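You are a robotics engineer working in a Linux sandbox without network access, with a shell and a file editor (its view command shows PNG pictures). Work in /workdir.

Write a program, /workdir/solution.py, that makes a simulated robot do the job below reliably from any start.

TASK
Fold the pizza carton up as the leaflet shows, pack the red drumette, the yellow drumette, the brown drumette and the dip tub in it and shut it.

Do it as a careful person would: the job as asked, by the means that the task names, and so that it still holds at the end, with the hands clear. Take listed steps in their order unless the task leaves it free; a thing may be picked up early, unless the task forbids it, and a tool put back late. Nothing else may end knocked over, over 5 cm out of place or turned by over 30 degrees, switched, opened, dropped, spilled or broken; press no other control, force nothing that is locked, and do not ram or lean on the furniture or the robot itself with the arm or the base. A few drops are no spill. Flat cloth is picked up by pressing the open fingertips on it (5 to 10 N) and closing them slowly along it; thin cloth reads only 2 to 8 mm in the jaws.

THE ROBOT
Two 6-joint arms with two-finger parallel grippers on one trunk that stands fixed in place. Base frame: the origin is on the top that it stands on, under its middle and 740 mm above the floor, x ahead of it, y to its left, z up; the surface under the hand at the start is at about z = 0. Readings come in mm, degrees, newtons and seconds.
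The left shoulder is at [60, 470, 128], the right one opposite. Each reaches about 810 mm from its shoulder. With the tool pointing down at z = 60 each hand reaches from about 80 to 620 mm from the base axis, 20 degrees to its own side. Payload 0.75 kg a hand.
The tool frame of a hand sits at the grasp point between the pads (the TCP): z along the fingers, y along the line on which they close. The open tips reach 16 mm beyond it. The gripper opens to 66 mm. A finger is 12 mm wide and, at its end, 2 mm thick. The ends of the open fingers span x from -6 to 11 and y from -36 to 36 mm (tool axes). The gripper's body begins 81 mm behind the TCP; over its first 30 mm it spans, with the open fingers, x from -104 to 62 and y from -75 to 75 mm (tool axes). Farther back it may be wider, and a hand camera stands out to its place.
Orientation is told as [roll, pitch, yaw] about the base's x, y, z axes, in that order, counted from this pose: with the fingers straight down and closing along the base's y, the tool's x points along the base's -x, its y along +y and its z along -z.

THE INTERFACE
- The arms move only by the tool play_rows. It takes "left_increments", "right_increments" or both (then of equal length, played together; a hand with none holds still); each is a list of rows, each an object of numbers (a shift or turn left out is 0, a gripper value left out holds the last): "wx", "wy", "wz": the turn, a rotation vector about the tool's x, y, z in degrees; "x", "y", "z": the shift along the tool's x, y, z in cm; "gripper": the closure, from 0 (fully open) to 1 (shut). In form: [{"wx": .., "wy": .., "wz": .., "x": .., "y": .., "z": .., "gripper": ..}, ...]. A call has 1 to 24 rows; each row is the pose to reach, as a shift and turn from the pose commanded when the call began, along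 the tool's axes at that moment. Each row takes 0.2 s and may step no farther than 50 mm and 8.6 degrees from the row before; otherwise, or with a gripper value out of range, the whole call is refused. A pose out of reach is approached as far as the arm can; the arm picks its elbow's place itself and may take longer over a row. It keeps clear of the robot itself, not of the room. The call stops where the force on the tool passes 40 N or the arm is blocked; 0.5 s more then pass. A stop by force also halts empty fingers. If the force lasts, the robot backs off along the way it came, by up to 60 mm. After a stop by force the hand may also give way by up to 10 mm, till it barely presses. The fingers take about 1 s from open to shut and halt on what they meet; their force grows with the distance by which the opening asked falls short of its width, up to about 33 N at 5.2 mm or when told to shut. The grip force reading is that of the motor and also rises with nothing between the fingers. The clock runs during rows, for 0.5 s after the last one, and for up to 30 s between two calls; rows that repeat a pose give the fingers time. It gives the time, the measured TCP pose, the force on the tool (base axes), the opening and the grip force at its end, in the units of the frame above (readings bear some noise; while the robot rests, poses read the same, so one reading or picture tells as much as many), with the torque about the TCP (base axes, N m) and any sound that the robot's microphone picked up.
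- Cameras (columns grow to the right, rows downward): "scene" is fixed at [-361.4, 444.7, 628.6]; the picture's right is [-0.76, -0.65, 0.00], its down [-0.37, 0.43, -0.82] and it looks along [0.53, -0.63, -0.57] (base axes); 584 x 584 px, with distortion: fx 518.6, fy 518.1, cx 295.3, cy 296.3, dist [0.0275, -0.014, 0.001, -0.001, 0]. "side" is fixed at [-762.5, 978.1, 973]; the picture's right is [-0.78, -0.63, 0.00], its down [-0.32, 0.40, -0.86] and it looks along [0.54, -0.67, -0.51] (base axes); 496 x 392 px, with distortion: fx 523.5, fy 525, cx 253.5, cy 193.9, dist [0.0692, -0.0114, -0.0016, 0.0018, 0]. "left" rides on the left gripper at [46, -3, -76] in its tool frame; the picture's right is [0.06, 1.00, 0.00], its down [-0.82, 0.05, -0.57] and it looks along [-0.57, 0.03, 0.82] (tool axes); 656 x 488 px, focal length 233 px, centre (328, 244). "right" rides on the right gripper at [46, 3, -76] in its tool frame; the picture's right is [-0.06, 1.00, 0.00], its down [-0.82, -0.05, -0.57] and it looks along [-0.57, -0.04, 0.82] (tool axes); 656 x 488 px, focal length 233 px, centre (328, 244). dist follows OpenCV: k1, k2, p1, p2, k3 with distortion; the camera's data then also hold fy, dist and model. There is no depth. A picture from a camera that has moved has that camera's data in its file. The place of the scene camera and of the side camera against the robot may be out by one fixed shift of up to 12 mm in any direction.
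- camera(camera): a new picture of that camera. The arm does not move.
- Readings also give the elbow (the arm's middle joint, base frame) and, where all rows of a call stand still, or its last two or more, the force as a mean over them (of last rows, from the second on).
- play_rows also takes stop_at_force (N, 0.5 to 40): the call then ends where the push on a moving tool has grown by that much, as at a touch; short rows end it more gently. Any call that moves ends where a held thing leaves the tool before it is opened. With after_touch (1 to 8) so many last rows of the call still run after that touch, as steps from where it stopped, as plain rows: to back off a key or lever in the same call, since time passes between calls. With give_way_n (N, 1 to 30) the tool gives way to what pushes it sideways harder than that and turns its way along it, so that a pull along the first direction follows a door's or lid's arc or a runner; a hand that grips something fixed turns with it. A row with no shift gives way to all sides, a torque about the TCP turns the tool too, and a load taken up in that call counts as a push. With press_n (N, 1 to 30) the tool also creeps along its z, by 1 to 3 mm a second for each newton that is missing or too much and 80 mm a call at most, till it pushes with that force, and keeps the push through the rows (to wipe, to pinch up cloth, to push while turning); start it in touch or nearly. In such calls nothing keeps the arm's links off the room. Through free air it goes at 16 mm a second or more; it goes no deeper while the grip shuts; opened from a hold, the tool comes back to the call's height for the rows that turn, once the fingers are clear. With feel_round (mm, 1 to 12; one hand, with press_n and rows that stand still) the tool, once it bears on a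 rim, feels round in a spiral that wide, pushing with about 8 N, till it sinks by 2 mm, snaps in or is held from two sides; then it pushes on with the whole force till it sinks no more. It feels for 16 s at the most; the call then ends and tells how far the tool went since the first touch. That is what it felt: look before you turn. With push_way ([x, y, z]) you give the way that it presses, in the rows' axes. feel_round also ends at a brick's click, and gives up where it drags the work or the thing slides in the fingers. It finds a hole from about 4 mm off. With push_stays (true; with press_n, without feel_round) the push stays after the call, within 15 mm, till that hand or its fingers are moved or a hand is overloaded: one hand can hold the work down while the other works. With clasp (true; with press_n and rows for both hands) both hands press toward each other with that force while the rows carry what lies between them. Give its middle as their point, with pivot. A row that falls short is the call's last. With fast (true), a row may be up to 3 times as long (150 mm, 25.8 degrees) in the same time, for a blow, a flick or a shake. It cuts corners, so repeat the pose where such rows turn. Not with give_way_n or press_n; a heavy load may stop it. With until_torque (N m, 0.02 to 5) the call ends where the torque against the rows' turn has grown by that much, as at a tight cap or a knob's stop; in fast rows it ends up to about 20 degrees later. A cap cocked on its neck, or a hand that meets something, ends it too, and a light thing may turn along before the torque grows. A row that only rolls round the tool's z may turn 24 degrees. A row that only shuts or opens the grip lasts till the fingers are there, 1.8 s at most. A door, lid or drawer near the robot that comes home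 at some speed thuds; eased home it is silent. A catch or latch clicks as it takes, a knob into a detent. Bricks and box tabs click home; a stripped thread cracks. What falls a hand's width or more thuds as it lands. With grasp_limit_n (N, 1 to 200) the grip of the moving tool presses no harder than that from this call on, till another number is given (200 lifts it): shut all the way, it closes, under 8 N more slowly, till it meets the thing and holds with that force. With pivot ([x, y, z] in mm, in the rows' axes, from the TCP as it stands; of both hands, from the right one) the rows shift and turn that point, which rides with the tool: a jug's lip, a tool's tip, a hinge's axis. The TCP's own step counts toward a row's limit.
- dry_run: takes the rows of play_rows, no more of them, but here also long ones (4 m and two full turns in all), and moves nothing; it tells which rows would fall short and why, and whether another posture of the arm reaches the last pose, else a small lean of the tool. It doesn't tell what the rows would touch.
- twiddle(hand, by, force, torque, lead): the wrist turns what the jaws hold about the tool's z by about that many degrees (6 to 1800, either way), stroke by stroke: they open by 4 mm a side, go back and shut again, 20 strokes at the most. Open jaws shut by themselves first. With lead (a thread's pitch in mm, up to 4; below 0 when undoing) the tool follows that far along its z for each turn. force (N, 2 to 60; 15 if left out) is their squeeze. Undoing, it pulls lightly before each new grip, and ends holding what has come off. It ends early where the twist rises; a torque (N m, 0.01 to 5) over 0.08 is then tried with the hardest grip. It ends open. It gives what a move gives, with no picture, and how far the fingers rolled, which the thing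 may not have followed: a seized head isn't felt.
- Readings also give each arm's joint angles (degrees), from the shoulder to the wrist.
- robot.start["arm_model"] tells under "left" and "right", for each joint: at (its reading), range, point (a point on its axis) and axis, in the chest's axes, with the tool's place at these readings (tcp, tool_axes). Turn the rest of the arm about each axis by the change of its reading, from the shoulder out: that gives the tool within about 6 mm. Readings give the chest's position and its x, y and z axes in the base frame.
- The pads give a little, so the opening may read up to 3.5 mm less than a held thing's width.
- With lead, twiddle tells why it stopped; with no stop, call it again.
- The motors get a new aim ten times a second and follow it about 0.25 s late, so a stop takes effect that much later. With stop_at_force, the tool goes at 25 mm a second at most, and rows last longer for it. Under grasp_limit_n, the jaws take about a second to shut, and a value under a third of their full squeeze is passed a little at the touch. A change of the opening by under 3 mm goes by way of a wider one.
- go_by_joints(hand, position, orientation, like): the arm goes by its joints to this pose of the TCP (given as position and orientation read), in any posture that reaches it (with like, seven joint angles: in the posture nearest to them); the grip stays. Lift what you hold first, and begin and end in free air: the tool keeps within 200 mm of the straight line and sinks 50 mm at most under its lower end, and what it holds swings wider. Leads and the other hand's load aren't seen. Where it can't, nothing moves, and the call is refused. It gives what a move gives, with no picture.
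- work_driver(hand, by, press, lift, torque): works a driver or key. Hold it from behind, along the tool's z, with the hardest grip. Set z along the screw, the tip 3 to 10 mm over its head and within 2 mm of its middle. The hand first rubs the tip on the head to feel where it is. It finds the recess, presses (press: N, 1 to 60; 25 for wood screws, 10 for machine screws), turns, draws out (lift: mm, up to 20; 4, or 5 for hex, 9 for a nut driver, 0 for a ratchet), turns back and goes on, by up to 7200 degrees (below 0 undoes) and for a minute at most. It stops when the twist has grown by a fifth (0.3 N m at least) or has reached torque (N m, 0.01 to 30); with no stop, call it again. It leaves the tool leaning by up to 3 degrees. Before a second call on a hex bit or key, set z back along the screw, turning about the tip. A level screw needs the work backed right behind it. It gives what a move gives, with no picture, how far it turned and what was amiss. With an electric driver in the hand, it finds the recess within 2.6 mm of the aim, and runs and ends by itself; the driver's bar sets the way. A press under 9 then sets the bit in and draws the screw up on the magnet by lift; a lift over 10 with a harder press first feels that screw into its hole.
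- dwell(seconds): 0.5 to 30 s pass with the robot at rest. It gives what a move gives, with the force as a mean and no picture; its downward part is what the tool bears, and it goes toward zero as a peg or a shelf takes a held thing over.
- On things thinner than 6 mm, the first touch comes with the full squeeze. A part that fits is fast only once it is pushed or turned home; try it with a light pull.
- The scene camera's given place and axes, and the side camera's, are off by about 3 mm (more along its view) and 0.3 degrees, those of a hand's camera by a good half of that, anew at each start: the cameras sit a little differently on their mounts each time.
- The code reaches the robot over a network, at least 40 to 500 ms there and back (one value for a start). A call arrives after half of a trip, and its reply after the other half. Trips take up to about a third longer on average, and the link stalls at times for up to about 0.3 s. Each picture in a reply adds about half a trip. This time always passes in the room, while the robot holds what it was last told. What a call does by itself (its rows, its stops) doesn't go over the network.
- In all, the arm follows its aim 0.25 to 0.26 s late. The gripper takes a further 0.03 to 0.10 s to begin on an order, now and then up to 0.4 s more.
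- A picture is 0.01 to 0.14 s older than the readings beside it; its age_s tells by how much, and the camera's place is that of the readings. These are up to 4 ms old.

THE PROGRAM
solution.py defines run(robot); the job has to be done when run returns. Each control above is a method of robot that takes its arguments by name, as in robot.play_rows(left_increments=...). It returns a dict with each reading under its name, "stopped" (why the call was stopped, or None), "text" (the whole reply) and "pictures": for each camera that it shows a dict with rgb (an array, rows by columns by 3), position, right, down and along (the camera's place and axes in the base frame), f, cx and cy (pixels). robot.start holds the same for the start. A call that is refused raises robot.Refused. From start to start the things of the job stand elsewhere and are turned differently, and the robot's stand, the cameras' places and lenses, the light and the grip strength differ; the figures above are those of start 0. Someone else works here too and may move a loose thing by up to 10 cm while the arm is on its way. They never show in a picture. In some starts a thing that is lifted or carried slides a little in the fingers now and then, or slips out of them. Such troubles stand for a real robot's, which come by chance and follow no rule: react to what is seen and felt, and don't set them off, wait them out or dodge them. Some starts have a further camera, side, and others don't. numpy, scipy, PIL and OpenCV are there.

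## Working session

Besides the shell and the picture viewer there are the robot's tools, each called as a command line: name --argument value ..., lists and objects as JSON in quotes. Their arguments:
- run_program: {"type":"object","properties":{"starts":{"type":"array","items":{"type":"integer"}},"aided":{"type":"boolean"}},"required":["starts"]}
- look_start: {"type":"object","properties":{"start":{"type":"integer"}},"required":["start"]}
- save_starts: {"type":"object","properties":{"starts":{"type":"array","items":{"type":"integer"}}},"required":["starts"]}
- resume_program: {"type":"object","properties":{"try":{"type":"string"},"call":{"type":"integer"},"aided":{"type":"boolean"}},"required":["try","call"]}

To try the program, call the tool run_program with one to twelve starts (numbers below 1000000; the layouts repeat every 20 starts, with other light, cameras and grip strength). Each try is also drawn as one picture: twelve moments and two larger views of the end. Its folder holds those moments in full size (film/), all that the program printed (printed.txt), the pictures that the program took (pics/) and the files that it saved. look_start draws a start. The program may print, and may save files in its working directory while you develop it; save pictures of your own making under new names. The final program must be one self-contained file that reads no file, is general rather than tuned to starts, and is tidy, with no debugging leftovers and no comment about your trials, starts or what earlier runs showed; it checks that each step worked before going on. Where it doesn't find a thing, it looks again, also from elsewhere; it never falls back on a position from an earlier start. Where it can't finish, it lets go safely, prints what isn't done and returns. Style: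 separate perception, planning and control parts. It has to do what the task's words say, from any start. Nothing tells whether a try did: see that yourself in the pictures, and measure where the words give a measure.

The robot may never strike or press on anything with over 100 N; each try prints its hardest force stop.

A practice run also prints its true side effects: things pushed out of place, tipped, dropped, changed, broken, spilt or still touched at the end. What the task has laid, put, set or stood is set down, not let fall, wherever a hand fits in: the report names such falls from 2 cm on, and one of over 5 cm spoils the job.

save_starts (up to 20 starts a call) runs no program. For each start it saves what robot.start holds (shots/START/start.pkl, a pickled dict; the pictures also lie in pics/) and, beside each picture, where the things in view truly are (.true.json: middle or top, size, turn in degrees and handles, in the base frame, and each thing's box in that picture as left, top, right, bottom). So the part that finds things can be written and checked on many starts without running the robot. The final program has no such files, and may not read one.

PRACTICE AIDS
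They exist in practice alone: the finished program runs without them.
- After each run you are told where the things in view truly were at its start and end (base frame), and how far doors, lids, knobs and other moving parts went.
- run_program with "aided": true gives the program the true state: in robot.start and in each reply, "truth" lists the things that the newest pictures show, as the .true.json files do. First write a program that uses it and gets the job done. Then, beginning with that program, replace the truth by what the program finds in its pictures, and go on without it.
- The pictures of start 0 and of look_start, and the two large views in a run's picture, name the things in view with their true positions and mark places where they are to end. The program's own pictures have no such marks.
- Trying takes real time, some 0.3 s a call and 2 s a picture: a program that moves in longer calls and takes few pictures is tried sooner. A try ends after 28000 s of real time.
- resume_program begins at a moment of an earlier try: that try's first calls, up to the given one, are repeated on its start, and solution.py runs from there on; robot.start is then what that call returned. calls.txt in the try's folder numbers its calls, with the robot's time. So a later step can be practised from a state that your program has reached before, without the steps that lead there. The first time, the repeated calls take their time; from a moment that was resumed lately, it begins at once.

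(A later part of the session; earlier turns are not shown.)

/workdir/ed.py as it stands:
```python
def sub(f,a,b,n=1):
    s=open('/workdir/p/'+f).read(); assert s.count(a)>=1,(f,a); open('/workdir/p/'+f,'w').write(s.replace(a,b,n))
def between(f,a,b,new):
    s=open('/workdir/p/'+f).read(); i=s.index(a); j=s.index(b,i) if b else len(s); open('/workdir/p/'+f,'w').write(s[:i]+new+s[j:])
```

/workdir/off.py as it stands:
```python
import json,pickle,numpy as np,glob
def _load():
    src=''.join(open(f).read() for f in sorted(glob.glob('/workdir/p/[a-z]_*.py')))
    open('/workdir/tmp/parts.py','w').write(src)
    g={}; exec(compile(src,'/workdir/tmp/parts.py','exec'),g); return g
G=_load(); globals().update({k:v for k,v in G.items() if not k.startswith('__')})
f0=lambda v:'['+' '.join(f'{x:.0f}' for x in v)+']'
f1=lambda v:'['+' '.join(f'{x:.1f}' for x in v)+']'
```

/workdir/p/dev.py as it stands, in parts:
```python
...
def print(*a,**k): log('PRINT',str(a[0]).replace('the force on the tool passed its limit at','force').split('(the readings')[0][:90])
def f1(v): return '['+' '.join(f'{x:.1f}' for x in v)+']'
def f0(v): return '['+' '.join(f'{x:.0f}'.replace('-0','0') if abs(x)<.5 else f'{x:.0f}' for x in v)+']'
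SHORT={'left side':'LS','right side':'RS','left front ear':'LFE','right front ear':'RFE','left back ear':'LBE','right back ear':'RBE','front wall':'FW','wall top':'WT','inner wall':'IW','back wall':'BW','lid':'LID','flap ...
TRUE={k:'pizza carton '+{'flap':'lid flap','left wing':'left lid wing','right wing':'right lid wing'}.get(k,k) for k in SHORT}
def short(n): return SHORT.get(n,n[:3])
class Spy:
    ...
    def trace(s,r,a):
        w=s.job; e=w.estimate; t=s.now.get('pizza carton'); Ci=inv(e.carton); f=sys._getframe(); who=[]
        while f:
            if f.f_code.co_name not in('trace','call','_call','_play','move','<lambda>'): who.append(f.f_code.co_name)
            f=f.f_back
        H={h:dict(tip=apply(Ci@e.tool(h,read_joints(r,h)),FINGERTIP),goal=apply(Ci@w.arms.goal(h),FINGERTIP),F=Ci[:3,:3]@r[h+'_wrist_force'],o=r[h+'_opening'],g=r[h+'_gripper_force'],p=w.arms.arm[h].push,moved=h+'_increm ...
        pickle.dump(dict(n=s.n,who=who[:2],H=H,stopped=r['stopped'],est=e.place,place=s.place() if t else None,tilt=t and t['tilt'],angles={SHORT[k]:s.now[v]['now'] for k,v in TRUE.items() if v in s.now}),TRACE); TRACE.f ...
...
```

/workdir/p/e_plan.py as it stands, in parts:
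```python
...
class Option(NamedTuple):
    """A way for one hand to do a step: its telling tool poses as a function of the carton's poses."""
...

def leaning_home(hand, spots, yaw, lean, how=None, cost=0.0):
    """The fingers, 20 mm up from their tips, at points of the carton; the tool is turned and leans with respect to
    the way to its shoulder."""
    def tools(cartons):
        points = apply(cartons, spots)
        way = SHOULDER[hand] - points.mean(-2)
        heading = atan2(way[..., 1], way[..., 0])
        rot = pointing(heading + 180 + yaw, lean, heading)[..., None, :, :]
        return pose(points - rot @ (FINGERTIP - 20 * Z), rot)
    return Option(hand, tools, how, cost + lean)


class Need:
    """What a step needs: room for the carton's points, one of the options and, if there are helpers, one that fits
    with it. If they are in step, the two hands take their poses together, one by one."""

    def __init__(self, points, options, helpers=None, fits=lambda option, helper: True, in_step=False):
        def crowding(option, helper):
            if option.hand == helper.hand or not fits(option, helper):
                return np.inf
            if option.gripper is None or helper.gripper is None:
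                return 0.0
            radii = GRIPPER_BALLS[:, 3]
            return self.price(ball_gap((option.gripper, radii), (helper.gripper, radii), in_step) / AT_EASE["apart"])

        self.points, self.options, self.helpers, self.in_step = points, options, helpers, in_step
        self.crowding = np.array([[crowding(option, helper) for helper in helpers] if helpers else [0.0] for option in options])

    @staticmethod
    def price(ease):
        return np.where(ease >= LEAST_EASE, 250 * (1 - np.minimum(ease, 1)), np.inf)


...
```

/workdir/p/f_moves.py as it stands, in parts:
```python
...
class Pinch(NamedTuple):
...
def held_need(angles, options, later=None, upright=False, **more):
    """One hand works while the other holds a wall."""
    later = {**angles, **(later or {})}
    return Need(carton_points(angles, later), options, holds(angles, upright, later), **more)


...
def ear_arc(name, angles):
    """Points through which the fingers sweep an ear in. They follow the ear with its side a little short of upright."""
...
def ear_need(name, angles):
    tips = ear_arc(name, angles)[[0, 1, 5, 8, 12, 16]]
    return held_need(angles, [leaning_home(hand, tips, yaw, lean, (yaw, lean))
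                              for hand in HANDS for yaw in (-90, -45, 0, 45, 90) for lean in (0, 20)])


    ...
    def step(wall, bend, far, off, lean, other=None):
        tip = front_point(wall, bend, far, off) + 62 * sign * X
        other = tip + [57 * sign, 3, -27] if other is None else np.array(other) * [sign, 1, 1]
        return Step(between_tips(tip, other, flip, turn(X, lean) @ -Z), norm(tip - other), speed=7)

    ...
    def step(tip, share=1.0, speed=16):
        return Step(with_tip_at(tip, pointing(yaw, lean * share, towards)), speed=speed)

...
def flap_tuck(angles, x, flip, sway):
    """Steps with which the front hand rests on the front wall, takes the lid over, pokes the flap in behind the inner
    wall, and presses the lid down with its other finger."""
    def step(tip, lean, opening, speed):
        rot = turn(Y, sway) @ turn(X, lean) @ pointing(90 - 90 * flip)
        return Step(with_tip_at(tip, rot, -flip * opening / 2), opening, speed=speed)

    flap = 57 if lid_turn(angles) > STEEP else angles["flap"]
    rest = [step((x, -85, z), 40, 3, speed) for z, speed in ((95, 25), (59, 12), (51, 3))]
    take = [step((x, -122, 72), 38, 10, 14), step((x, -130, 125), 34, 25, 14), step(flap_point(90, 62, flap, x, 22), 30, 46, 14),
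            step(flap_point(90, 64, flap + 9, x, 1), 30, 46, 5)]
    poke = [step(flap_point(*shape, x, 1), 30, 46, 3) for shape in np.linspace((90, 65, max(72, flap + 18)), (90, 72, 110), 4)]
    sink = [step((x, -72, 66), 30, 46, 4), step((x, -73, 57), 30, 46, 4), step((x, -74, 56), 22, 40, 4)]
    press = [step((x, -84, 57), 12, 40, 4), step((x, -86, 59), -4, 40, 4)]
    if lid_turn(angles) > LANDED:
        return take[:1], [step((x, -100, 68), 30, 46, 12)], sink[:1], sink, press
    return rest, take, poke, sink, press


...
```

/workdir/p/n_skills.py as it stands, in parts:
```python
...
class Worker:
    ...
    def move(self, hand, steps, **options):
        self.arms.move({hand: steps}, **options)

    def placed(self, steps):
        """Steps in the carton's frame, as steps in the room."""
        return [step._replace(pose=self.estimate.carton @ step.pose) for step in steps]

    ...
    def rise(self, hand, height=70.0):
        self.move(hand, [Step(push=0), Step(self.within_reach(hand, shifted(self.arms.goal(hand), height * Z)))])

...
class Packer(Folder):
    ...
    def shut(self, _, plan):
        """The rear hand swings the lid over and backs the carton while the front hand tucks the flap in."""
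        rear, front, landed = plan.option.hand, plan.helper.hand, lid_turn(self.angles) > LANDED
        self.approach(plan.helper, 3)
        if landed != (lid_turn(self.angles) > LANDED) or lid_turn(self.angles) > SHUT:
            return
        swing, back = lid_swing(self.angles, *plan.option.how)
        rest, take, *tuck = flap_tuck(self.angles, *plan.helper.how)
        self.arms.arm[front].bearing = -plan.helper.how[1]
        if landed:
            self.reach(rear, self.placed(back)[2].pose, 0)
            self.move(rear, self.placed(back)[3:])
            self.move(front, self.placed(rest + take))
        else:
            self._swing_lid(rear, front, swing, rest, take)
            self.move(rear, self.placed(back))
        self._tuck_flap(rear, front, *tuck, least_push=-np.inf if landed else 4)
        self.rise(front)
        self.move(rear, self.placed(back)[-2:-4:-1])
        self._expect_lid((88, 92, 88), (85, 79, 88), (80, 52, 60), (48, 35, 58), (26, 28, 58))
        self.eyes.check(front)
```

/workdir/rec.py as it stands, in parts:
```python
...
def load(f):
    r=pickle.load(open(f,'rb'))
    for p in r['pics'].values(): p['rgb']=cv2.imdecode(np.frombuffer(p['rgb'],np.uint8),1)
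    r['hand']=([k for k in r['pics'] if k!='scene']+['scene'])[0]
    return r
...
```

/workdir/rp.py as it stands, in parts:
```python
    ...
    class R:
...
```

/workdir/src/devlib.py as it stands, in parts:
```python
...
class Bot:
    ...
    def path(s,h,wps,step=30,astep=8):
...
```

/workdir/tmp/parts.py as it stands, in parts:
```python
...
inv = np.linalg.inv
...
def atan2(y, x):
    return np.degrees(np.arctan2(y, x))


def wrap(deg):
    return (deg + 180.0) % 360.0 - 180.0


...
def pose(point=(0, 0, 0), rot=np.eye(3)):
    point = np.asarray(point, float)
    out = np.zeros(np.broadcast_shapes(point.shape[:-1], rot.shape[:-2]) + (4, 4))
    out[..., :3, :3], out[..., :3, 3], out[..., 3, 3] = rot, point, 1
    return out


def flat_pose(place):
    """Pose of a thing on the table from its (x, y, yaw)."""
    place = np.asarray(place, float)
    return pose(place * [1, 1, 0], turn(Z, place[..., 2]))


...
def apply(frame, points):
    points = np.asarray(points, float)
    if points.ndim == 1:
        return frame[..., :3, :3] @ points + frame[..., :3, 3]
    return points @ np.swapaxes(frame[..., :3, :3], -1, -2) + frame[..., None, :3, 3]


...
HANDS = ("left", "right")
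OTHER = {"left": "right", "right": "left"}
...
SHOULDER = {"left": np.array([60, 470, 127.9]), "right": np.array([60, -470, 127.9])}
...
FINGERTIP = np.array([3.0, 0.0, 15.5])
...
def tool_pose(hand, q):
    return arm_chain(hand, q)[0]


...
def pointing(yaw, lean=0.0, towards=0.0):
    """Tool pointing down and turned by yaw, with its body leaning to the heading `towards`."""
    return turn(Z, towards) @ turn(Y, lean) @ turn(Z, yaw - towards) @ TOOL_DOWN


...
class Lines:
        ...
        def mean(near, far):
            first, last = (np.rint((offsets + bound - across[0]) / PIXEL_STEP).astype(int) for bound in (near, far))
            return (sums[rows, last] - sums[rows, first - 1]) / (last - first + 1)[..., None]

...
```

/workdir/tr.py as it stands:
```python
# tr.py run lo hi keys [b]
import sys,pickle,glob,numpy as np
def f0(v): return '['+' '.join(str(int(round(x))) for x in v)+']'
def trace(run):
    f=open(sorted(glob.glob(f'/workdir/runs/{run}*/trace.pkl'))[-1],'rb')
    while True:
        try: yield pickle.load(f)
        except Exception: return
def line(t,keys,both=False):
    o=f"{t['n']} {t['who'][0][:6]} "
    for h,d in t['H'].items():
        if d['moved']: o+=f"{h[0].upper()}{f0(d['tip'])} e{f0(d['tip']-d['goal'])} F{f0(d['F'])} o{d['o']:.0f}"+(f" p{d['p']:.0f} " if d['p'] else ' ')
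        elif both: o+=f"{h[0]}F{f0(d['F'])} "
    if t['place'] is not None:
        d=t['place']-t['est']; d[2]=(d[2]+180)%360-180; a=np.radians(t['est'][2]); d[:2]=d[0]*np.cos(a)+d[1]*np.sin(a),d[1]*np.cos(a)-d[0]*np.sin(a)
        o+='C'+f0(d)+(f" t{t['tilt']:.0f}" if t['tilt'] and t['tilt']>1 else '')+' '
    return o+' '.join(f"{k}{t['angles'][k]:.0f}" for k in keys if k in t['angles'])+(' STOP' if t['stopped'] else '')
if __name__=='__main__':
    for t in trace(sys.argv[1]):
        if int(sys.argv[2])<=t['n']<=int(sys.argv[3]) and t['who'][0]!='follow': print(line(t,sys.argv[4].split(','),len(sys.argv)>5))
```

```bash
cd /workdir; for d in runs/103_*; do echo $d; cat $d/log.txt | sed -E 's/[0-9]+ (dip|red|yel|bro|dis)(\[[^]]*\])?; //g'; echo; done
```

```text
runs/103_start141
FORCED; lea red yel[5 0 7] bro dis dip[1 5 0]; r[1,20]; 33 LS10; 45 LS28; 58 LS39; 67 LS70; >[180 -175 180]; r[-1,20]; 101 RS10; 114 RS26; 127 RS38; 139 RS68; l[-45,20]RS; 146 RS78; 151 RS69 LFE72; >[210 -160 160]; l[-45,0]LS; 172 RFE12; l[-45,20]LS; 186 RFE71; l[-1,42,58]LS; 195 LS88; 204 FW46 WT21 LS70; >[210 -40 140]; l[1,1]LS; 220 LS88 LFE72(87); ! 230 click, click; 235 FW90 WT90 IW90 RS90 RFE90 LFE90; lNone; >[210 -40 155]; r[0,20]FW; 264 RBE86; r[-90,0]RS; 277 LBE86; r[-1,0]; 292 RW7; 304 RW25; 317 RW38; 329 RW69; 343 RW94; r[1,0]; 360 LW12; 375 LW24; r[1,25]; 388 LW37; 398 LW69; 411 LW93; >[210 -55 190]; r[1,45]; r[1,0]; 444 FL12; 456 FL29; 479 FL47; >[210 -55 190]; r[1,50]res; 505 BW28; l[0]; r[-40,0,18,90]; 566 BW91 LID56 FL63; 576 BW76; 580 BW50 LID32; 589 BW85 LID66 50s; 601 LID88 FL83?; done ['LID'] 604 1539s cpu 192; 
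runs/103_start143
FORCED; lea dip[1 -5 0] red[0 3 7] yel[-4 -4 -10] bro dis; >[210 -205 179]; r[-1,20]; r[-1,-20]; >[150 -205 175]; r[-1,-50]; 88 RS7; 100 RS22; 112 RS34; 121 RS67; r[1,20]; 135 LS11; 148 LS27; 160 LS38; 170 LS67; >[150 -175 135]; l[-45,0]LS; PRINT right front ear: stopped in row 16 (left hand): force 40 N ; 192 RFE13; l[-45,20]LS; 207 RFE72; r[-90,0]RS 0.69; 215 RS75; 220 LFE73; l[-1,42,58]RS; 229 RS89; 238 FW44 WT27(21)? RS68; >[195 -175 130] 0.65; 241 WT27(21)?; l[1,1]LS 0.60; 254 LS86 LFE74(87); ! 267 click, click; 272 FW90 WT90 IW90 RS89 RFE90 LFE90; rNone; >[285 -115 130]; l[-90,20]LS; 303 RBE85; r[-90,0]RS; 316 LBE86; r[-1,0]; 331 RW10; 343 RW25; 355 RW36; 364 RW67; r[-1,-25] 0.62; 378 RW96; r[1,25] 0.63; 393 LW12?; 407 LW23; >[315 -130 160]; r[1,0]; 426 LW37; 435 LW67; 452 LW96; >[285 -115 180]; r[1,0]; 473 FL10; 487 FL26; 497 FL51; r[1,50]res; 514 BW30; l[0] 0.62; r[0] 0.62; l[0]; r[40,180,25,130] 0.56; 581 BW91 LID56 FL67 RBE77 52s; 591 LID44 FL88(63)? RBE81(89) 48s; r[40,180,18,90] 0.56; 594 BW41 FL58?; 602 BW90 LID60 FL65 35s; 614 FW99(89) WT74 LID86 FL82(88)? RFE98(90); done ['LID'] 616 1669s cpu 258; 
runs/103_start144
lea dip[-3 5 0] red[-5 4 4] yel[-2 3 -6] bro[-5 6 7] dis[-7 6 0]; r[-1,20]; 49 RS25; 61 RS35; 73 RS68; >[150 -205 150]; r[1,20]; PRINT left side: stopped in row 4 (right hand): force 40 N ; 99 LS12; r[1,-20]; 112 LS27; 125 LS41; 135 LS64; >[135 -160 155]; l[-45,20]RS; 169 LFE69; >[195 -145 155]; l[-45,0]LS; 190 RFE73; l[-1,-42,58]RS; 199 RS91; 208 FW51 WT13 RS66; >[225 -130 145]; l[1,1]LS; 224 LS85 LFE72(86); ! 237 click, click; 242 FW90 WT90 IW90 RS89 RFE90 LFE90; rNone; >[210 -85 155]; r[0,0]FW; 272 RBE85; r[-90,0]RS; 285 LBE86; r[-1,-25]; 303 RW10; 321 RW26; 334 RW41; 344 RW64; 358 RW93; r[1,25]; 373 LW14; 386 LW29; 400 LW44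; 411 LW62; 425 LW94; >[255 -70 175]; r[1,45]; 447 FL12; 459 FL28; 469 FL37; 478 FL47; >[255 -70 175]; r[1,50]res; 503 BW29 RBE79(87); l[0]; 515 RBE79(87); 529 RBE79(87); 543 RBE79(87); 555 RBE79(87); r[-40,0,25,50]; 560 RBE79(87); 569 BW89 LID60 FL60 48s; 582 LID92 FL93? RBE79(90) 27s; done ['LID'] 585 1386s cpu 162; 
runs/103_start148
6 surprise[-3 22 0]; lea[9 -2 1] dip[-11 21 0] red bro dis yel[-2 -2 -5]; >[60 -190 177]; 66 surprise[-6 -28 0]; r[1,20]; r[1,-20]; PRINT left side: stopped in row 4 (right hand): force 40 N ; 106 LS18; >[180 5 177]; 123 surprise[-18 -24 -3]; l[-1,20]; 135 LS30; l[-1,50]; 147 LS39; r[1,-50]; 157 LS67; >[210 5 160]; l[-1,-20]; 178 RS9; l[1,-20]; 192 RS25; 204 RS37; 213 RS68; l[-90,0]LS; 227 RFE71; >[225 -10 150]; l[-90,0]RS; 251 LFE71; l[-1,-42,58]RS; 259 RS87; 268 FW45 WT26(16) RS66; l[1,1]LS; 271 WT26(16); 276 WT24(16) LS87 LFE70(88); ! 289 click, click; 294 FW90 WT90 IW90 RS90 RFE90 LFE90; lNone; >[240 -25 15]; l[90,0]LS; 327 RBE87; l[90,0]RS; 340 LBE87; l[-1,0]; 357 RW8; 370 RW27; 383 RW40; 392 RW67; 406 RW92; l[1,0]; 422 LW10; 435 LW25; 447 LW37; 457 LW67; 473 LW94; l[1,-45]; PRINT flap: stopped in row 5 (left hand): force 40 N ; l[1,0]; PRINT flap: stopped in row 5 (left hand): force 44 N ; >[240 5 0]; l[-1,0]; 516 FL11; 529 FL25; 543 FL36; 552 FL47; >[240 65 0]; l[-1,-50]res; 574 BW29; >[465 5 -60]; lleftside; >[435 50 -60]; l[0]; r[0]; >[405 80 -50]; l[0]; >[405 110 10]; l[-40,0,18,90]; 694 FL38(49); 702 BW89 LID56 FL66 62s; 715 LID91 FL65(87)?; done ['LID'] 718 1606s cpu 272; 
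runs/103_start149
lea[10 -3 0] bro[-3 -9 -2] dis[-1 -7 -1] dip red[-4 2 -18] yel[5 -4 40]; r[1,20] 0.50; 46 LS10; 58 LS26; >[105 -205 176]; r[1,20]; 80 LS37; 92 LS68; >[210 95 125]; l[1,20]; 112 RS10; 125 RS28; 136 RS53; 145 RS70; l[-90,0]LS 0.69; 154 LS66(75); 159 RFE72; r[45,20]RS 0.69; 174 LFE70; l[1,42,58]LS 0.69; 183 LS86; 192 FW47 WT23? LS60(69)?; >[225 110 100]; 197 LS62(69)?; 202 LS62(69)?; l[-1,1]LS; 211 LS88 LFE70(86); ! 223 click, click; 228 FW90 WT90 IW90 RS89 RFE90 LFE90; lNone; l[-90,0]LS; 253 RBE83; >[225 110 95]; r[-90,0]RS; 275 LBE86; >[240 110 50]; l[1,0]; 301 LW12; 314 LW24; 326 LW36; l[1,25]; 337 LW65; 351 LW94; >[285 110 20]; l[-1,0]; 374 RW8; 389 RW25; 401 RW37; 410 RW65; l[-1,-25]; 426 RW93; >[300 125 0]; l[-1,0]; 445 FL10; 459 FL23; 472 FL37; >[300 110 0]; 488 FL46; l[-1,-50]res; 505 BW30; r[0]; PRINT brown drumette: the brown drumette isn't where it was; l[270]; l[-40,0,25,50]; 594 BW90 LID61 FL57 43s; 606 LID91 FL68(89)?; done ['LID'] 609 1462s cpu 175; 
runs/103_start150
lea[6 1 0] dip[-3 5 0] red[0 2 -5] yel[3 10 0] bro[-9 24 66] dis[0 6 -0]; >[135 -190 149]; r[-1,20]; 57 RS9; 69 RS26; 81 RS37; 91 RS70; r[1,20] 0.69; 106 LS14; 118 LS29; 131 LS38; 140 LS69; >[150 -160 145]; l[-45,0]LS; PRINT right front ear: stopped in row 16 (right hand): force 45 N ; l[90,0]LS; 177 RFE71; r[-90,0]RS 0.56; 190 LFE74; >[150 -160 160]; l[-1,42,58]LS; 208 LS88; 217 FW51 WT14? LS63; >[225 -145 145]; l[1,1]LS; 233 LS88 LFE70(87); ! 245 click, click; 250 FW89 WT90 IW90 RS89 RFE90 LFE90; rNone; r[90,0]FW 0.39; 274 RBE86; r[-90,0]RS; 288 LBE88; >[240 -115 145]; r[-1,-25]; 314 RW9; 327 RW27; 340 RW38; 351 RW71; >[300 -115 150]; r[-1,-25]; PRINT right wing: stopped in row 10 (right hand): force 44 N ; 373 RW93; r[1,0]; 390 LW13; 403 LW27; r[1,25]; 415 LW39; 430 LW67; 444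 LW93; >[300 -115 180]; r[1,0]; 462 FL13; 474 FL28; 488 FL35; 495 FL45; r[1,50]res 0.58; 510 BW28; >[255 -100 180]; l[0]; r[40,180,25,130]; 583 BW90 LID61 FL54? q0.9 58s; 595 LID92 FL79(87); done ['LID'] 597 1476s cpu 171; 
runs/103_start152
FORCED; lea dip[-4 -3 0] red[-3 -3 -4] yel[5 -3 1] bro dis; >[135 -220 160]; r[-1,20]; 68 RS24; 81 RS35; >[150 -220 161]; r[-1,20]; 100 RS70; r[1,20]; 116 LS13; 128 LS26; 140 LS37; 150 LS68; >[165 -175 135]; r[-90,0]RS; 170 LFE74; l[-45,20]LS; 183 RFE72; l[-1,42,58]RS; 192 RS89; 201 FW45 WT27(20) RS69; >[210 -160 135]; l[1,1]LS; 217 LS87 LFE73(87); ! 229 click, click; 234 FW90 WT90 IW90 RS89 RFE90 LFE90; rNone; >[225 -70 155]; r[0,0]FW; 265 RBE86; r[-90,0]RS; 278 LBE87; r[-1,0]; 294 RW11; 307 RW25; r[-1,-25]; 320 RW38; 329 RW67; 343 RW94; r[1,25]; 358 LW14; 371 LW28; 383 LW39; 392 LW67; 406 LW95; >[240 -85 190]; r[1,0]; >[240 -85 190]; r[1,0]; 446 FL24; 458 FL37; 467 FL46; r[1,50]res 0.65; 484 BW28; >[225 -55 175]; l[0]; l[300]; >[210 -85 175]; r[40,180,25,130]; 561 BW90 LID57 FL63 q1.0 70s; 571 BW83 LID48; r[40,180,18,90]; 574 BW42 LID38; 583 BW86 LID64 q1.0 48s; 595 LID90 FL88?; done ['LID'] 597 1654s cpu 254; 
runs/103_start155
FORCED; lea dip red[11 32 -143] yel bro dis; >[90 -130 179]; r[1,-20]; 61 LS14; 73 LS29; 85 LS38; 97 LS68; >[45 50 100]; l[-1,-50]; 119 RS11; 131 RS24; >[60 35 95]; l[-1,-50]; 153 RS36; 162 RS69; l[-45,20]LS; 175 RFE76 RW8; r[-90,0]RS; 183 RW9(1); 188 RW10(1) LFE70; l[1,42,58]LS; 196 LS90; 205 FW53 WT8 LS68; >[120 -10 85]; l[-1,1]LS; 223 LS89 LFE67(87); ! 234 click, click; ! 235 row 1 (row 1: the arm can't take that pose from this posture; short by; 239 FW88 WT90 IW90 RS89 RFE90 LFE90; lNone; >[180 5 85]; l[90,0]LS; 274 RBE86; >[195 5 110]; 283 RW3; r[-90,0]RS; 295 LBE88; >[195 5 130]; r[-1,0]; 320 LW8; r[-1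,-25]; 332 LW22; 345 LW35; 355 LW65; 368 LW93; >[180 20 160]; r[-1,0]; 405 RW24; 417 RW36; 428 RW67; 441 RW94; r[-1,45] 0.51; ! 444 row 8 (row 8: the arm would meet the robot's body; short by 5.0 mm and; PRINT flap: the right hand finds nothing to rest on; >[225 -10 135]; r[1,0]; 495 FL24; 508 FL34; 517 FL42; >[225 -10 130] 0.41; r[-1,50]res 0.41; 543 BW29; l[0]; 593 RW101; r[40,180,18,90]; 607 BW86 LID62 FL59 48s; 617 LID54 FL69(62) 44s; r[-40,0,18,90]; 621 BW49 LID36 FL58; ! 626 row 5 (row 5: the arm would meet the robot's body; short by 5.0 mm and; ! 627 row 1 (row 1: the arm would meet the robot's body; short by 12.0 mm an; PRINT lid: the lid has slipped off the finger; r[-40,90,25,50]; 639 surprise[-7 2 -28]; PRINT lid: the left hand can't reach; 641 FL49?; r[40,90,25,170] 0.69; 653 BW86 LID66; 665 LID90 FL90 LBE97(89); done ['LID'] 668 1687s cpu 218; 
runs/103_start157
lea[4 -3 0] dip red yel bro dis; r[1,20]; 38 LS12; 51 LS27; 63 LS38; 73 LS72; >[180 -190 185]; r[-1,20]; 92 RS10; 105 RS27; 119 RS58; l[-90,20]RS; 148 LFE72; >[225 -190 175]; l[90,20]LS; 169 RFE69 LS65(72)?; l[1,42,58]LS; 178 LS90; 187 FW51 WT10 LS70?; >[225 -145 145]; 195 RS50; l[1,1]LS; 202 LS86 LFE73(87); PRINT inner wall: stopped in row 1 (left hand): force 44 N ; 225 WT54? IW12(2)? RFE63(92) LS72; 231 IW12(2)? RFE64(92); 234 WT50(56)? IW11(2)? RS57 RFE65(92); >[255 -145 160]; 237 WT50(56)? IW10(2)? RFE65(92); 242 WT50(56)? IW10(2)? RFE62(92); l[1,1]LS; 244 WT50(56)? IW10(2)? RFE62(92); 249 WT50(56)? IW10(1)? RFE61(92) LS88 LFE78(88); ! 258 click, click; 263 FW89 WT89 IW90 RS91 RFE90 LFE90; rNone; >[255 -100 155]; r[-90,20]FW; 294 RBE86; r[-90,0]RS; 307 LBE87; r[-1,-25]; 323 RW9; 337 RW25; 350 RW37; 361 RW68; 376 RW96; r[1,0]; 392 LW11; r[1,25]; 406 LW28; 418 LW40; 430 LW67; 444 LW94; >[270 -115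 185]; r[1,0] 0.31; 462 FL11; >[285 -100 180]; r[1,0]; 483 FL28; 502 FL48; >[255 -100 180]; r[1,50]res; 527 BW29; l[0]; r[300]; r[40,180,25,130]; 594 BW89 LID59 FL64 q0.9 61s; 606 LID89 FL88?; done ['LID'] 608 1614s cpu 193; 
runs/103_start159
lea[6 2 0] dip red[1 4 6] yel[0 5 -9] bro[1 5 6] dis; r[1,20]; 81 LS14; 93 LS29; 105 LS40; 114 LS66; >[105 125 130]; l[1,-20]; PRINT right side: stopped in row 3 (left hand): force 42 N ; 139 RS9; >[210 125 125]; l[1,20]; 163 RS25; 175 RS38; 185 RS68; l[-90,0]LS; 199 RFE18 surprise[-23 -29 -1] 32s; 212 RFE72; l[90,20]LS; 226 LFE74; l[1,42,58]LS; 236 LS88; 245 FW52 WT12 LS65; >[225 125 40]; r[-1,-1]RS; 269 WT10(16) RS89 RFE75(86); 290 FW90 WT73? IW104? RFE90? LS90 LFE90? 43s; 295 WT63? IW112 RFE77(90)? LFE83(90)? 60s; lNone; 298 WT75? IW101 RFE90? LFE90? 45s; ! 315 click, click; 319 LFE82(90); 326 WT90 IW90 LFE90; l[90,0]LS; 340 RBE86; >[225 95 40]; l[-90,20]FW; 363 RW7 LBE87; l[1,25]; 382 LW7; l[1,0]; 395 LW24; 407 LW36; l[1,25]; 418 LW65; 433 LW94; >[300 110 5]; l[-1,0]; 470 RW27; 483 RW37; 492 RW65; 506 RW95; >[300 125 0]; l[-1,0]; 525 FL8?; 539 FL29; 559 FL46; l[-1,-50]res; 574 BW29; >[375 125 -50]; lleftside; >[360 125 -10]; l[0]; PRINT red drumette: stopped in row 6 (left hand): the held thing left the tool; the commanded po; l[300]; >[330 95 -5] 0.69; l[-40,90,25,50] 0.69; 690 BW89 LID60 FL60 31s; 702 LID89 FL69(91)?; done ['LID'] 705 1766s cpu 388; 
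```

```bash
cd /workdir && rm -rf p_old7 && cp -r p p_old7; python3 tr.py 103_start155 653 668 BW,LID,FL b 2>&1 | cut -c1-170; python3 tr.py 103_start143 178 207 FW,LS,RS,RFE b | cut -c1-170; python3 tr.py 103_start150 148 165 FW,LS,RS,RFE b | cut -c1-170;  python3 tr.py 103_start141 160 172 FW,LS,RS,RFE b | cut -c1-170; sed -n '/^def ear_arc/,/^def front_lift/p' p/f_moves.py
```

```text
654 _swing L[39 -60 118] e[-1 -1 -1] F[-7 -4 1] o45 rF[0 -1 0] C[1 2 0] LID67 FL60
655 shut lF[-5 -3 1] R[40 99 29] e[0 6 -1] F[-4 3 0] o0 C[2 1 0] BW89 LID64 FL64
656 shut lF[-5 -4 0] R[41 97 29] e[1 4 -1] F[-5 4 1] o0 C[2 0 0] BW90 LID62 FL69
657 _tuck_ L[40 -54 87] e[0 -5 -1] F[-2 -4 3] o46 rF[-4 4 -1] C[3 -1 0] BW90 LID70 FL96
658 _tuck_ L[40 -45 87] e[0 -6 -1] F[-6 -5 1] o46 rF[-3 4 1] C[3 -1 0] BW90 LID69 FL112
659 _tuck_ L[40 -45 87] e[0 -6 -1] F[-7 -6 1] o46 rF[-3 4 0] C[3 -1 1] BW90 LID69 FL113
660 _tuck_ L[40 -47 65] e[0 -4 1] F[-5 -5 2] o41 rF[-4 4 1] C[4 -1 0] BW90 LID79 FL119
661 _tuck_ L[40 -65 56] e[0 1 -2] F[-5 -1 0] o40 p6 rF[-2 2 1] C[3 -4 0] BW90 LID89 FL91
662 rise L[40 -65 125] e[0 2 -3] F[-1 0 -3] o40 rF[-2 2 1] C[3 -4 0] BW90 LID89 FL91
663 shut lF[-1 -1 -3] R[40 109 75] e[0 1 0] F[-1 0 -2] o0 C[3 -4 0] BW87 LID90 FL89
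180 take_h lF[0 0 0] R[-96 0 25] e[2 0 0] F[0 1 12] o2 C[2 0 0] FW0 LS72 RS67 RFE-0
181 _hold lF[0 -1 0] R[-96 0 25] e[2 0 0] F[-1 -1 17] o2 p7 C[2 0 0] FW0 LS73 RS67 RFE-0
185 fold_e L[66 -98 26] e[-3 17 -58] F[0 2 4] o0 rF[-4 3 0] C[-21 17 6] t3 FW-14 LS78 RS118 RFE27 STOP
186 free_h L[63 -101 65] e[-3 -4 15] F[4 -3 -2] o26 rF[-6 1 2] C[-25 12 3] t12 FW-9 LS89 RS109 RFE28
187 rise L[63 -101 116] e[-2 -4 11] F[6 -3 -3] o26 rF[-1 1 1] C[-18 7 1] t3 FW-1 LS76 RS68 RFE13
188 free_h lF[5 -4 -1] R[-116 1 55] e[-9 0 6] F[0 -1 -4] o26 C[-16 7 1] FW-1 LS69 RS68 RFE13
189 rise lF[4 -3 -1] R[-116 1 110] e[-9 0 6] F[0 0 -4] o26 C[-16 7 1] FW-1 LS69 RS68 RFE13
198 take_h lF[-3 1 2] R[-96 0 25] e[1 0 0] F[0 2 14] o2 C[0 -1 -1] FW0 LS74 RS68 RFE13
199 _hold lF[-3 0 1] R[-96 0 25] e[1 0 0] F[-3 0 19] o2 p7 C[0 -1 -1] FW0 LS74 RS68 RFE13
203 fold_e L[64 -112 43] e[0 0 -42] F[1 0 -2] o0 rF[-2 -1 19] C[-2 0 -1] FW0 LS74 RS64 RFE72
204 fold_e L[63 -111 83] e[0 0 -1] F[0 1 -3] o0 rF[-2 -1 18] C[-2 0 -1] FW0 LS74 RS64 RFE71
205 let_go lF[0 1 -2] R[-112 1 73] e[0 0 -2] F[0 -1 -3] o26 C[-2 0 -1] FW0 LS69 RS64 RFE71
150 take_h lF[0 0 0] R[-95 -1 25] e[2 -1 0] F[1 1 13] o2 C[2 4 0] FW0 LS74 RS69 RFE-0
151 _hold lF[-1 0 0] R[-95 -1 25] e[2 -1 0] F[2 -1 16] o2 p7 C[2 4 0] FW0 LS74 RS69 RFE-0
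155 fold_e L[70 -89 28] e[1 27 -55] F[-2 5 7] o0 rF[-3 2 0] C[-21 17 8] t2 FW-9 LS78 RS114 RFE22 STOP
156 free_h L[71 -92 60] e[1 -4 7] F[5 -3 -4] o26 rF[-5 2 3] C[-26 17 7] t11 FW-7 LS90 RS109 RFE23
157 rise L[67 -92 121] e[-2 -4 12] F[2 -1 -3] o26 rF[0 1 0] C[-18 8 2] t2 FW-2 LS77 RS70 RFE7
158 free_h lF[1 0 -2] R[-116 -4 60] e[-12 -3 11] F[0 0 -3] o26 C[-17 8 2] FW-1 LS69 RS70 RFE7
159 rise lF[0 -1 -2] R[-116 -2 115] e[-12 -1 11] F[-1 0 -3] o26 C[-17 8 2] FW-1 LS69 RS70 RFE7
163 take_h lF[-2 0 1] R[-97 -1 23] e[1 -1 -1] F[1 1 12] o2 C[1 4 0] FW0 LS72 RS70
164 _hold lF[-1 0 1] R[-97 -1 23] e[1 -1 -1] F[-2 -1 15] o2 p7 C[0 4 0] FW0 LS72 RS70
168 fold_e L[73 -113 41] e[4 3 -42] F[3 -1 -3] o0 rF[-4 3 9] C[-9 10 2] t5 FW-0 LS80 RS94 RFE30
169 fold_e L[69 -115 83] e[0 0 0] F[1 -1 -3] o0 rF[-4 1 11] C[-8 7 1] FW0 LS74 RS70 RFE12
170 let_go lF[0 0 -2] R[-115 -1 75] e[-1 -1 0] F[0 0 -3] o26 C[-8 7 1] FW0 LS70 RS70 RFE12
def ear_arc(name, angles):
    """Points through which the fingers sweep an ear in. They follow the ear with its side a little short of upright."""
    side = name.split()[0] + " side"
    crease = PANELS[name]["crease"]
    touched = (crease[:3, 3] + 43 * crease[:3, 0]) * [132 / 116, 1, 0]

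    def tip(angle, off):
        return apply(panel_frames({side: max(77, angles[side]), name: angle})[name], touched - off * Z)

    first, top = max(0.0, angles[name] - 5), 178 if "back" in name else 150
    arc = [tip(first, 30 - first / 10)] + [tip(angle, 8) for angle in np.linspace(first, top, 11)]
    back = [tip(top - 30, 8), tip(top - 60, 8), tip(top - 85, 14)]
    return np.array([arc[0] + 55 * Z, *arc, *back, back[-1] + 55 * Z])


def ear_need(name, angles):
    tips = ear_arc(name, angles)[[0, 1, 5, 8, 12, 16]]
    return held_need(angles, [leaning_home(hand, tips, yaw, lean, (yaw, lean))
                              for hand in HANDS for yaw in (-90, -45, 0, 45, 90) for lean in (0, 20)])


def front_point(wall, bend, far, off):
    """The point so far along the inner wall and so far off its outer face. The wall top's crease gives first."""
    top = min(bend - min(bend / 2, 12), 88)
    return apply(panel_frames({"front wall": wall, "wall top": top, "inner wall": bend - top})["inner wall"], [0, -141.2 - far, -off])


def front_lift(flip, along, steepest):
```

View /workdir/runs/103_start155/film.png

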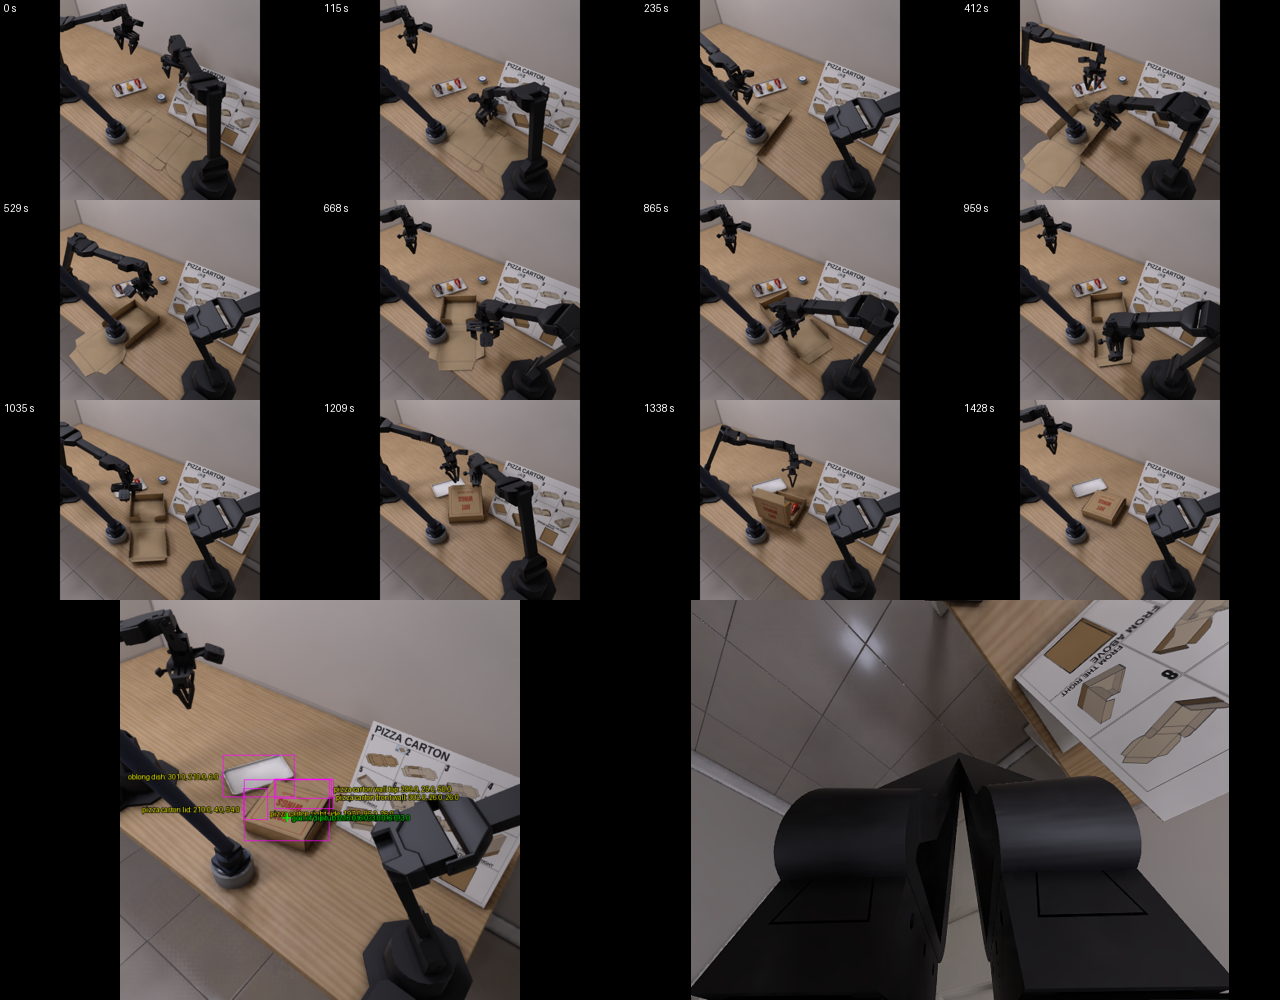

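```bash
cd /workdir && cat > tmp/ear.py <<'E'
import sys; sys.path.insert(0,'/workdir')
import pickle,glob
from off import *
rows=[]
for d in sorted(glob.glob('runs/10[123]_*')):
    f=open(d+'/trace.pkl','rb'); R=[]
    while True:
        try: R.append(pickle.load(f))
        except EOFError: break
    for i,r in enumerate(R):
        if r['who'][0]=='fold_ear' and R[i-1]['who'][0]!='fold_ear':
            h=[h for h in HANDS if r['H'][h]['moved']][0]; x=r['H'][h]; o=r['H'][OTHER[h]]['tip']
            ear=('R' if x['goal'][0]>0 else 'L')+('B' if x['goal'][1]>0 else 'F')+'E'
            if ear[1]=='B': continue
            T=inv(flat_pose(r['est']))@tool_pose(h,x['q']); n=T[:3,:3].T@np.array([-np.sign(x['goal'][0]),0,0]); m=T[:3,:3].T@Y
            after=[q['angles'].get(ear) for q in R[i+1:i+4] if ear in q['angles']]
            rows.append((round(25*abs(n[1])-57*n[2]),d[5:8]+d[14:],h[0],ear,n.round(1),m.round(1),'own' if o[0]*x['goal'][0]>0 else 'opp',round(after[-1]) if after else None,'STOP'*bool(r['stopped'])))
for r in sorted(rows,key=lambda r:r[0]): print(*r)
E
python3 tmp/ear.py
```

```text
-10 103155 l RFE [-0.8  0.5  0.4] [-0.5 -0.8 -0.1] opp 74 
-7 10189 r LFE [-1.   0.2  0.2] [ 0.1  1.  -0.3] opp 74 
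-3 10163 l RFE [-0.8  0.5  0.3] [-0.5 -0.8  0.2] opp 76 
-3 10172 l RFE [-1.  -0.   0.1] [ 0. -1. -0.] opp 68 
-1 10177 l RFE [-1.  -0.1  0.1] [ 0.2 -0.9  0.3] opp 69 
-1 102124 l RFE [-0.9  0.3  0.1] [-0.2 -0.9  0.3] opp 68 
-1 103149 r LFE [-0.9  0.3  0.1] [ 0.2  0.9 -0.3] opp 72 
-1 103157 l RFE [-1.  -0.2  0.1] [ 0.2 -0.9  0.3] opp 69 
1 10187 r LFE [ 1.  -0.1  0. ] [-0.1 -1.  -0. ] opp 75 
1 102128 l RFE [-0.9 -0.4  0.1] [ 0.4 -0.9  0.3] own 73 
1 102131 l RFE [-0.9 -0.4  0.2] [ 0.5 -0.8  0.3] opp 69 
1 102134 l LFE [ 0.9 -0.3  0.1] [-0.4 -0.9  0.4] opp 71 
2 10163 r LFE [ 1.  0. -0.] [ 0. -1. -0.] opp 74 
2 10185 l RFE [-1.   0.1 -0. ] [-0.1 -1.  -0. ] opp 73 
3 103150 r LFE [ 1.  0. -0.] [ 0. -1. -0.] opp 74 
4 103143 r LFE [ 1.   0.1 -0. ] [ 0.1 -1.   0. ] opp 73 
4 103152 l RFE [-0.1  0.9  0.3] [-1.  -0.2  0.2] opp 71 
5 103152 r LFE [ 1.   0.1 -0.1] [ 0.1 -1.   0.1] opp 74 
6 102131 r LFE [ 1.  -0.2 -0. ] [-0.2 -1.   0. ] opp 74 
6 102138 l RFE [-1.  -0.3  0. ] [ 0.3 -1.  -0. ] opp 71 
7 102120 r LFE [ 1.  -0.2 -0. ] [-0.2 -1.  -0. ] opp 74 
9 10172 r LFE [ 1.   0.2 -0.1] [ 0.2 -1.   0. ] opp 71 
9 103143 l RFE [-0.   1.   0.3] [-1.  -0.1  0.2] opp 71 
12 10173 l RFE [-0.9  0.5  0. ] [-0.5 -0.9  0.1] opp 70 
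12 10177 l LFE [ 1.   0.2 -0.1] [ 0.3 -0.9  0.3] opp 70 
12 102120 l RFE [-0.9 -0.5  0. ] [ 0.5 -0.9 -0. ] opp 70 
12 102134 r RFE [ 0.9 -0.5 -0. ] [ 0.5  0.9 -0. ] opp 73 
12 103157 l LFE [-1.  -0.2 -0.1] [-0.2  0.9  0.3] opp 71 
14 10182 l RFE [-0.9 -0.5 -0. ] [ 0.5 -0.9 -0. ] opp 72 
16 10182 l LFE [ 0.9 -0.4 -0.1] [-0.3 -0.9  0.3] opp 72 
17 103141 l RFE [0.2 1.  0.1] [-0.9  0.1  0.3] opp 71 
17 103148 l RFE [ 0.8  0.6 -0. ] [-0.6  0.8 -0. ] opp 70 
18 10187 l RFE [-0.7 -0.7 -0. ] [ 0.7 -0.7 -0. ] opp 71 
18 102136 l LFE [ 0.9 -0.3 -0.2] [-0.3 -0.9  0.3] opp 71 
18 102139 l RFE [-0.8 -0.6 -0. ] [ 0.6 -0.8  0. ] opp 71 
18 102139 l LFE [ 1.  -0.  -0.3] [-0.  -1.   0.1] own 76 
19 102121 l RFE [-0.8 -0.6 -0.1] [ 0.6 -0.8  0. ] opp 70 
19 102138 r LFE [-0.5  0.9  0.1] [ 0.9  0.5 -0. ] opp 70 
19 103150 l RFE [-0.7 -0.7 -0. ] [ 0.7 -0.7  0. ] opp 71 
20 10190 l RFE [-0.7 -0.7 -0. ] [ 0.7 -0.7  0.1] opp 69 
20 102136 l RFE [0.6 0.8 0. ] [-0.8  0.6 -0. ] opp 70 
21 10189 l RFE [-0.2  1.   0.1] [-1.  -0.2 -0. ] opp 73 
21 103148 l LFE [-0.5 -0.9  0. ] [-0.9  0.5 -0. ] opp 71 
22 102135 l RFE [-0.1  1.   0.1] [-1.  -0.1 -0. ] opp 73 
22 103149 l RFE [-0.1  1.   0.1] [-1.  -0.1 -0. ] opp 71 
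23 102121 l LFE [-0.5 -0.9 -0. ] [-0.8  0.4  0.3] opp 70 
23 102135 r LFE [0.4 0.9 0. ] [ 0.9 -0.4  0. ] opp 68 
23 103155 r LFE [0.3 1.  0. ] [ 1.  -0.3  0. ] opp 71 
25 10166 l RFE [-0.2  1.  -0. ] [-1.  -0.2 -0. ] opp 73 
26 10173 l LFE [ 0.9 -0.2 -0.3] [-0.2 -1.   0.2] own 74 
26 103144 l RFE [ 0.2  1.  -0. ] [-1.   0.2 -0. ] opp 71 
27 103159 l RFE [-0.1  1.  -0. ] [-1.  -0.1  0.1] opp 17 
27 103159 l RFE [-0.  1. -0.] [-1.  -0.   0.1] opp 72 
28 103143 l RFE [-0.1  1.  -0.1] [-1.  -0.1 -0. ] opp 13 STOP
29 102121 l RFE [ 0.2  1.  -0.1] [-1.   0.2  0. ] opp 8 
29 103141 l LFE [-0.3 -0.9 -0.1] [-0.9  0.3  0.3] opp 71 
29 103141 l RFE [ 0.2  1.  -0.1] [-1.   0.2  0. ] opp 12 
29 103150 l RFE [-0.   1.  -0.1] [-1. -0.  0.] opp 7 STOP
30 102139 l RFE [-0.   1.  -0.1] [-1. -0.  0.] opp 9 STOP
33 10185 l LFE [-0.3 -1.  -0.2] [-0.9  0.2  0.3] opp 69 
36 10190 l LFE [-0.  -1.  -0.2] [-0.9 -0.   0.3] opp 71 
36 102128 l LFE [-0.2 -1.  -0.2] [-1.   0.1  0.2] opp 71 
37 102124 l LFE [-0.  -1.  -0.2] [-1.  -0.   0.2] opp 71 
37 103144 l LFE [-0.1 -1.  -0.2] [-1.   0.   0.2] opp 70 
41 103159 l LFE [-0.   1.  -0.3] [1.  0.1 0. ] own 74 
42 10166 l LFE [-0.1  0.9 -0.3] [ 1.   0.1 -0.1] own 72 
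```

```bash
cd /workdir && grep -n "leaning_home" p/*.py | cut -c1-170; cat > e.py <<'E'
from ed import *
between('e_plan.py','def leaning_home','class Need','''def leaning_home(hand, spots, yaw, lean, most_askew=90, how=None, cost=0.0):
    """The fingers, 20 mm up from their tips, at points of the carton; the tool is turned and leans with respect to
    the way to its shoulder, but its fingers close no more askew to the carton's y than given."""
    def tools(cartons):
        points = apply(cartons, spots)
        way = SHOULDER[hand] - points.mean(-2)
        heading = atan2(way[..., 1], way[..., 0])
        askew = wrap(2 * (heading + yaw - atan2(cartons[..., 1, 0], cartons[..., 0, 0]))) / 2
        rot = pointing(heading + 180 + yaw - askew + np.clip(askew, -most_askew, most_askew), lean, heading)[..., None, :, :]
        return pose(points - rot @ (FINGERTIP - 20 * Z), rot)
    return Option(hand, tools, how, cost + lean)


''')
between('f_moves.py','def ear_need','def front_point','''def ear_need(name, angles):
    """While the sides are loose, the wedge of upright fingers must not face the ear: it would push the side over."""
    tips = ear_arc(name, angles)[[0, 1, 5, 8, 12, 16]]
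    ways = [(yaw, lean, 90 if lean or "back" in name else 52) for yaw in (-90, -45, 0, 45, 90) for lean in (0, 20)]
    return held_need(angles, [leaning_home(hand, tips, *way, how=way) for hand in HANDS for way in ways])


''')
sub('f_moves.py','step((x, -86, 59), -4, 40, 4)]','step((x, -86, 58), -6, 40, 4)]')
sub('n_skills.py','''        self.rise(front)
        self.move(rear, self.placed(back)[-2:-4:-1])
''','''        self.move(rear, self.placed(back)[-2:-4:-1])
        self.rise(front)
''')
E
python3 e.py; grep -n "leaning_home(" p/f_moves.py p/n_skills.py | cut -c1-200
```

```text
p/e_plan.py:27:def leaning_home(hand, spots, yaw, lean, how=None, cost=0.0):
p/f_moves.py:149:    return held_need(angles, [leaning_home(hand, tips, yaw, lean, (yaw, lean))
p/n_skills.py:274:        tools = leaning_home(hand, ear_arc(name, self.angles), *plan.option.how).tools(self.estimate.carton)
p/f_moves.py:151:    return held_need(angles, [leaning_home(hand, tips, *way, how=way) for hand in HANDS for way in ways])
p/n_skills.py:274:        tools = leaning_home(hand, ear_arc(name, self.angles), *plan.option.how).tools(self.estimate.carton)
```

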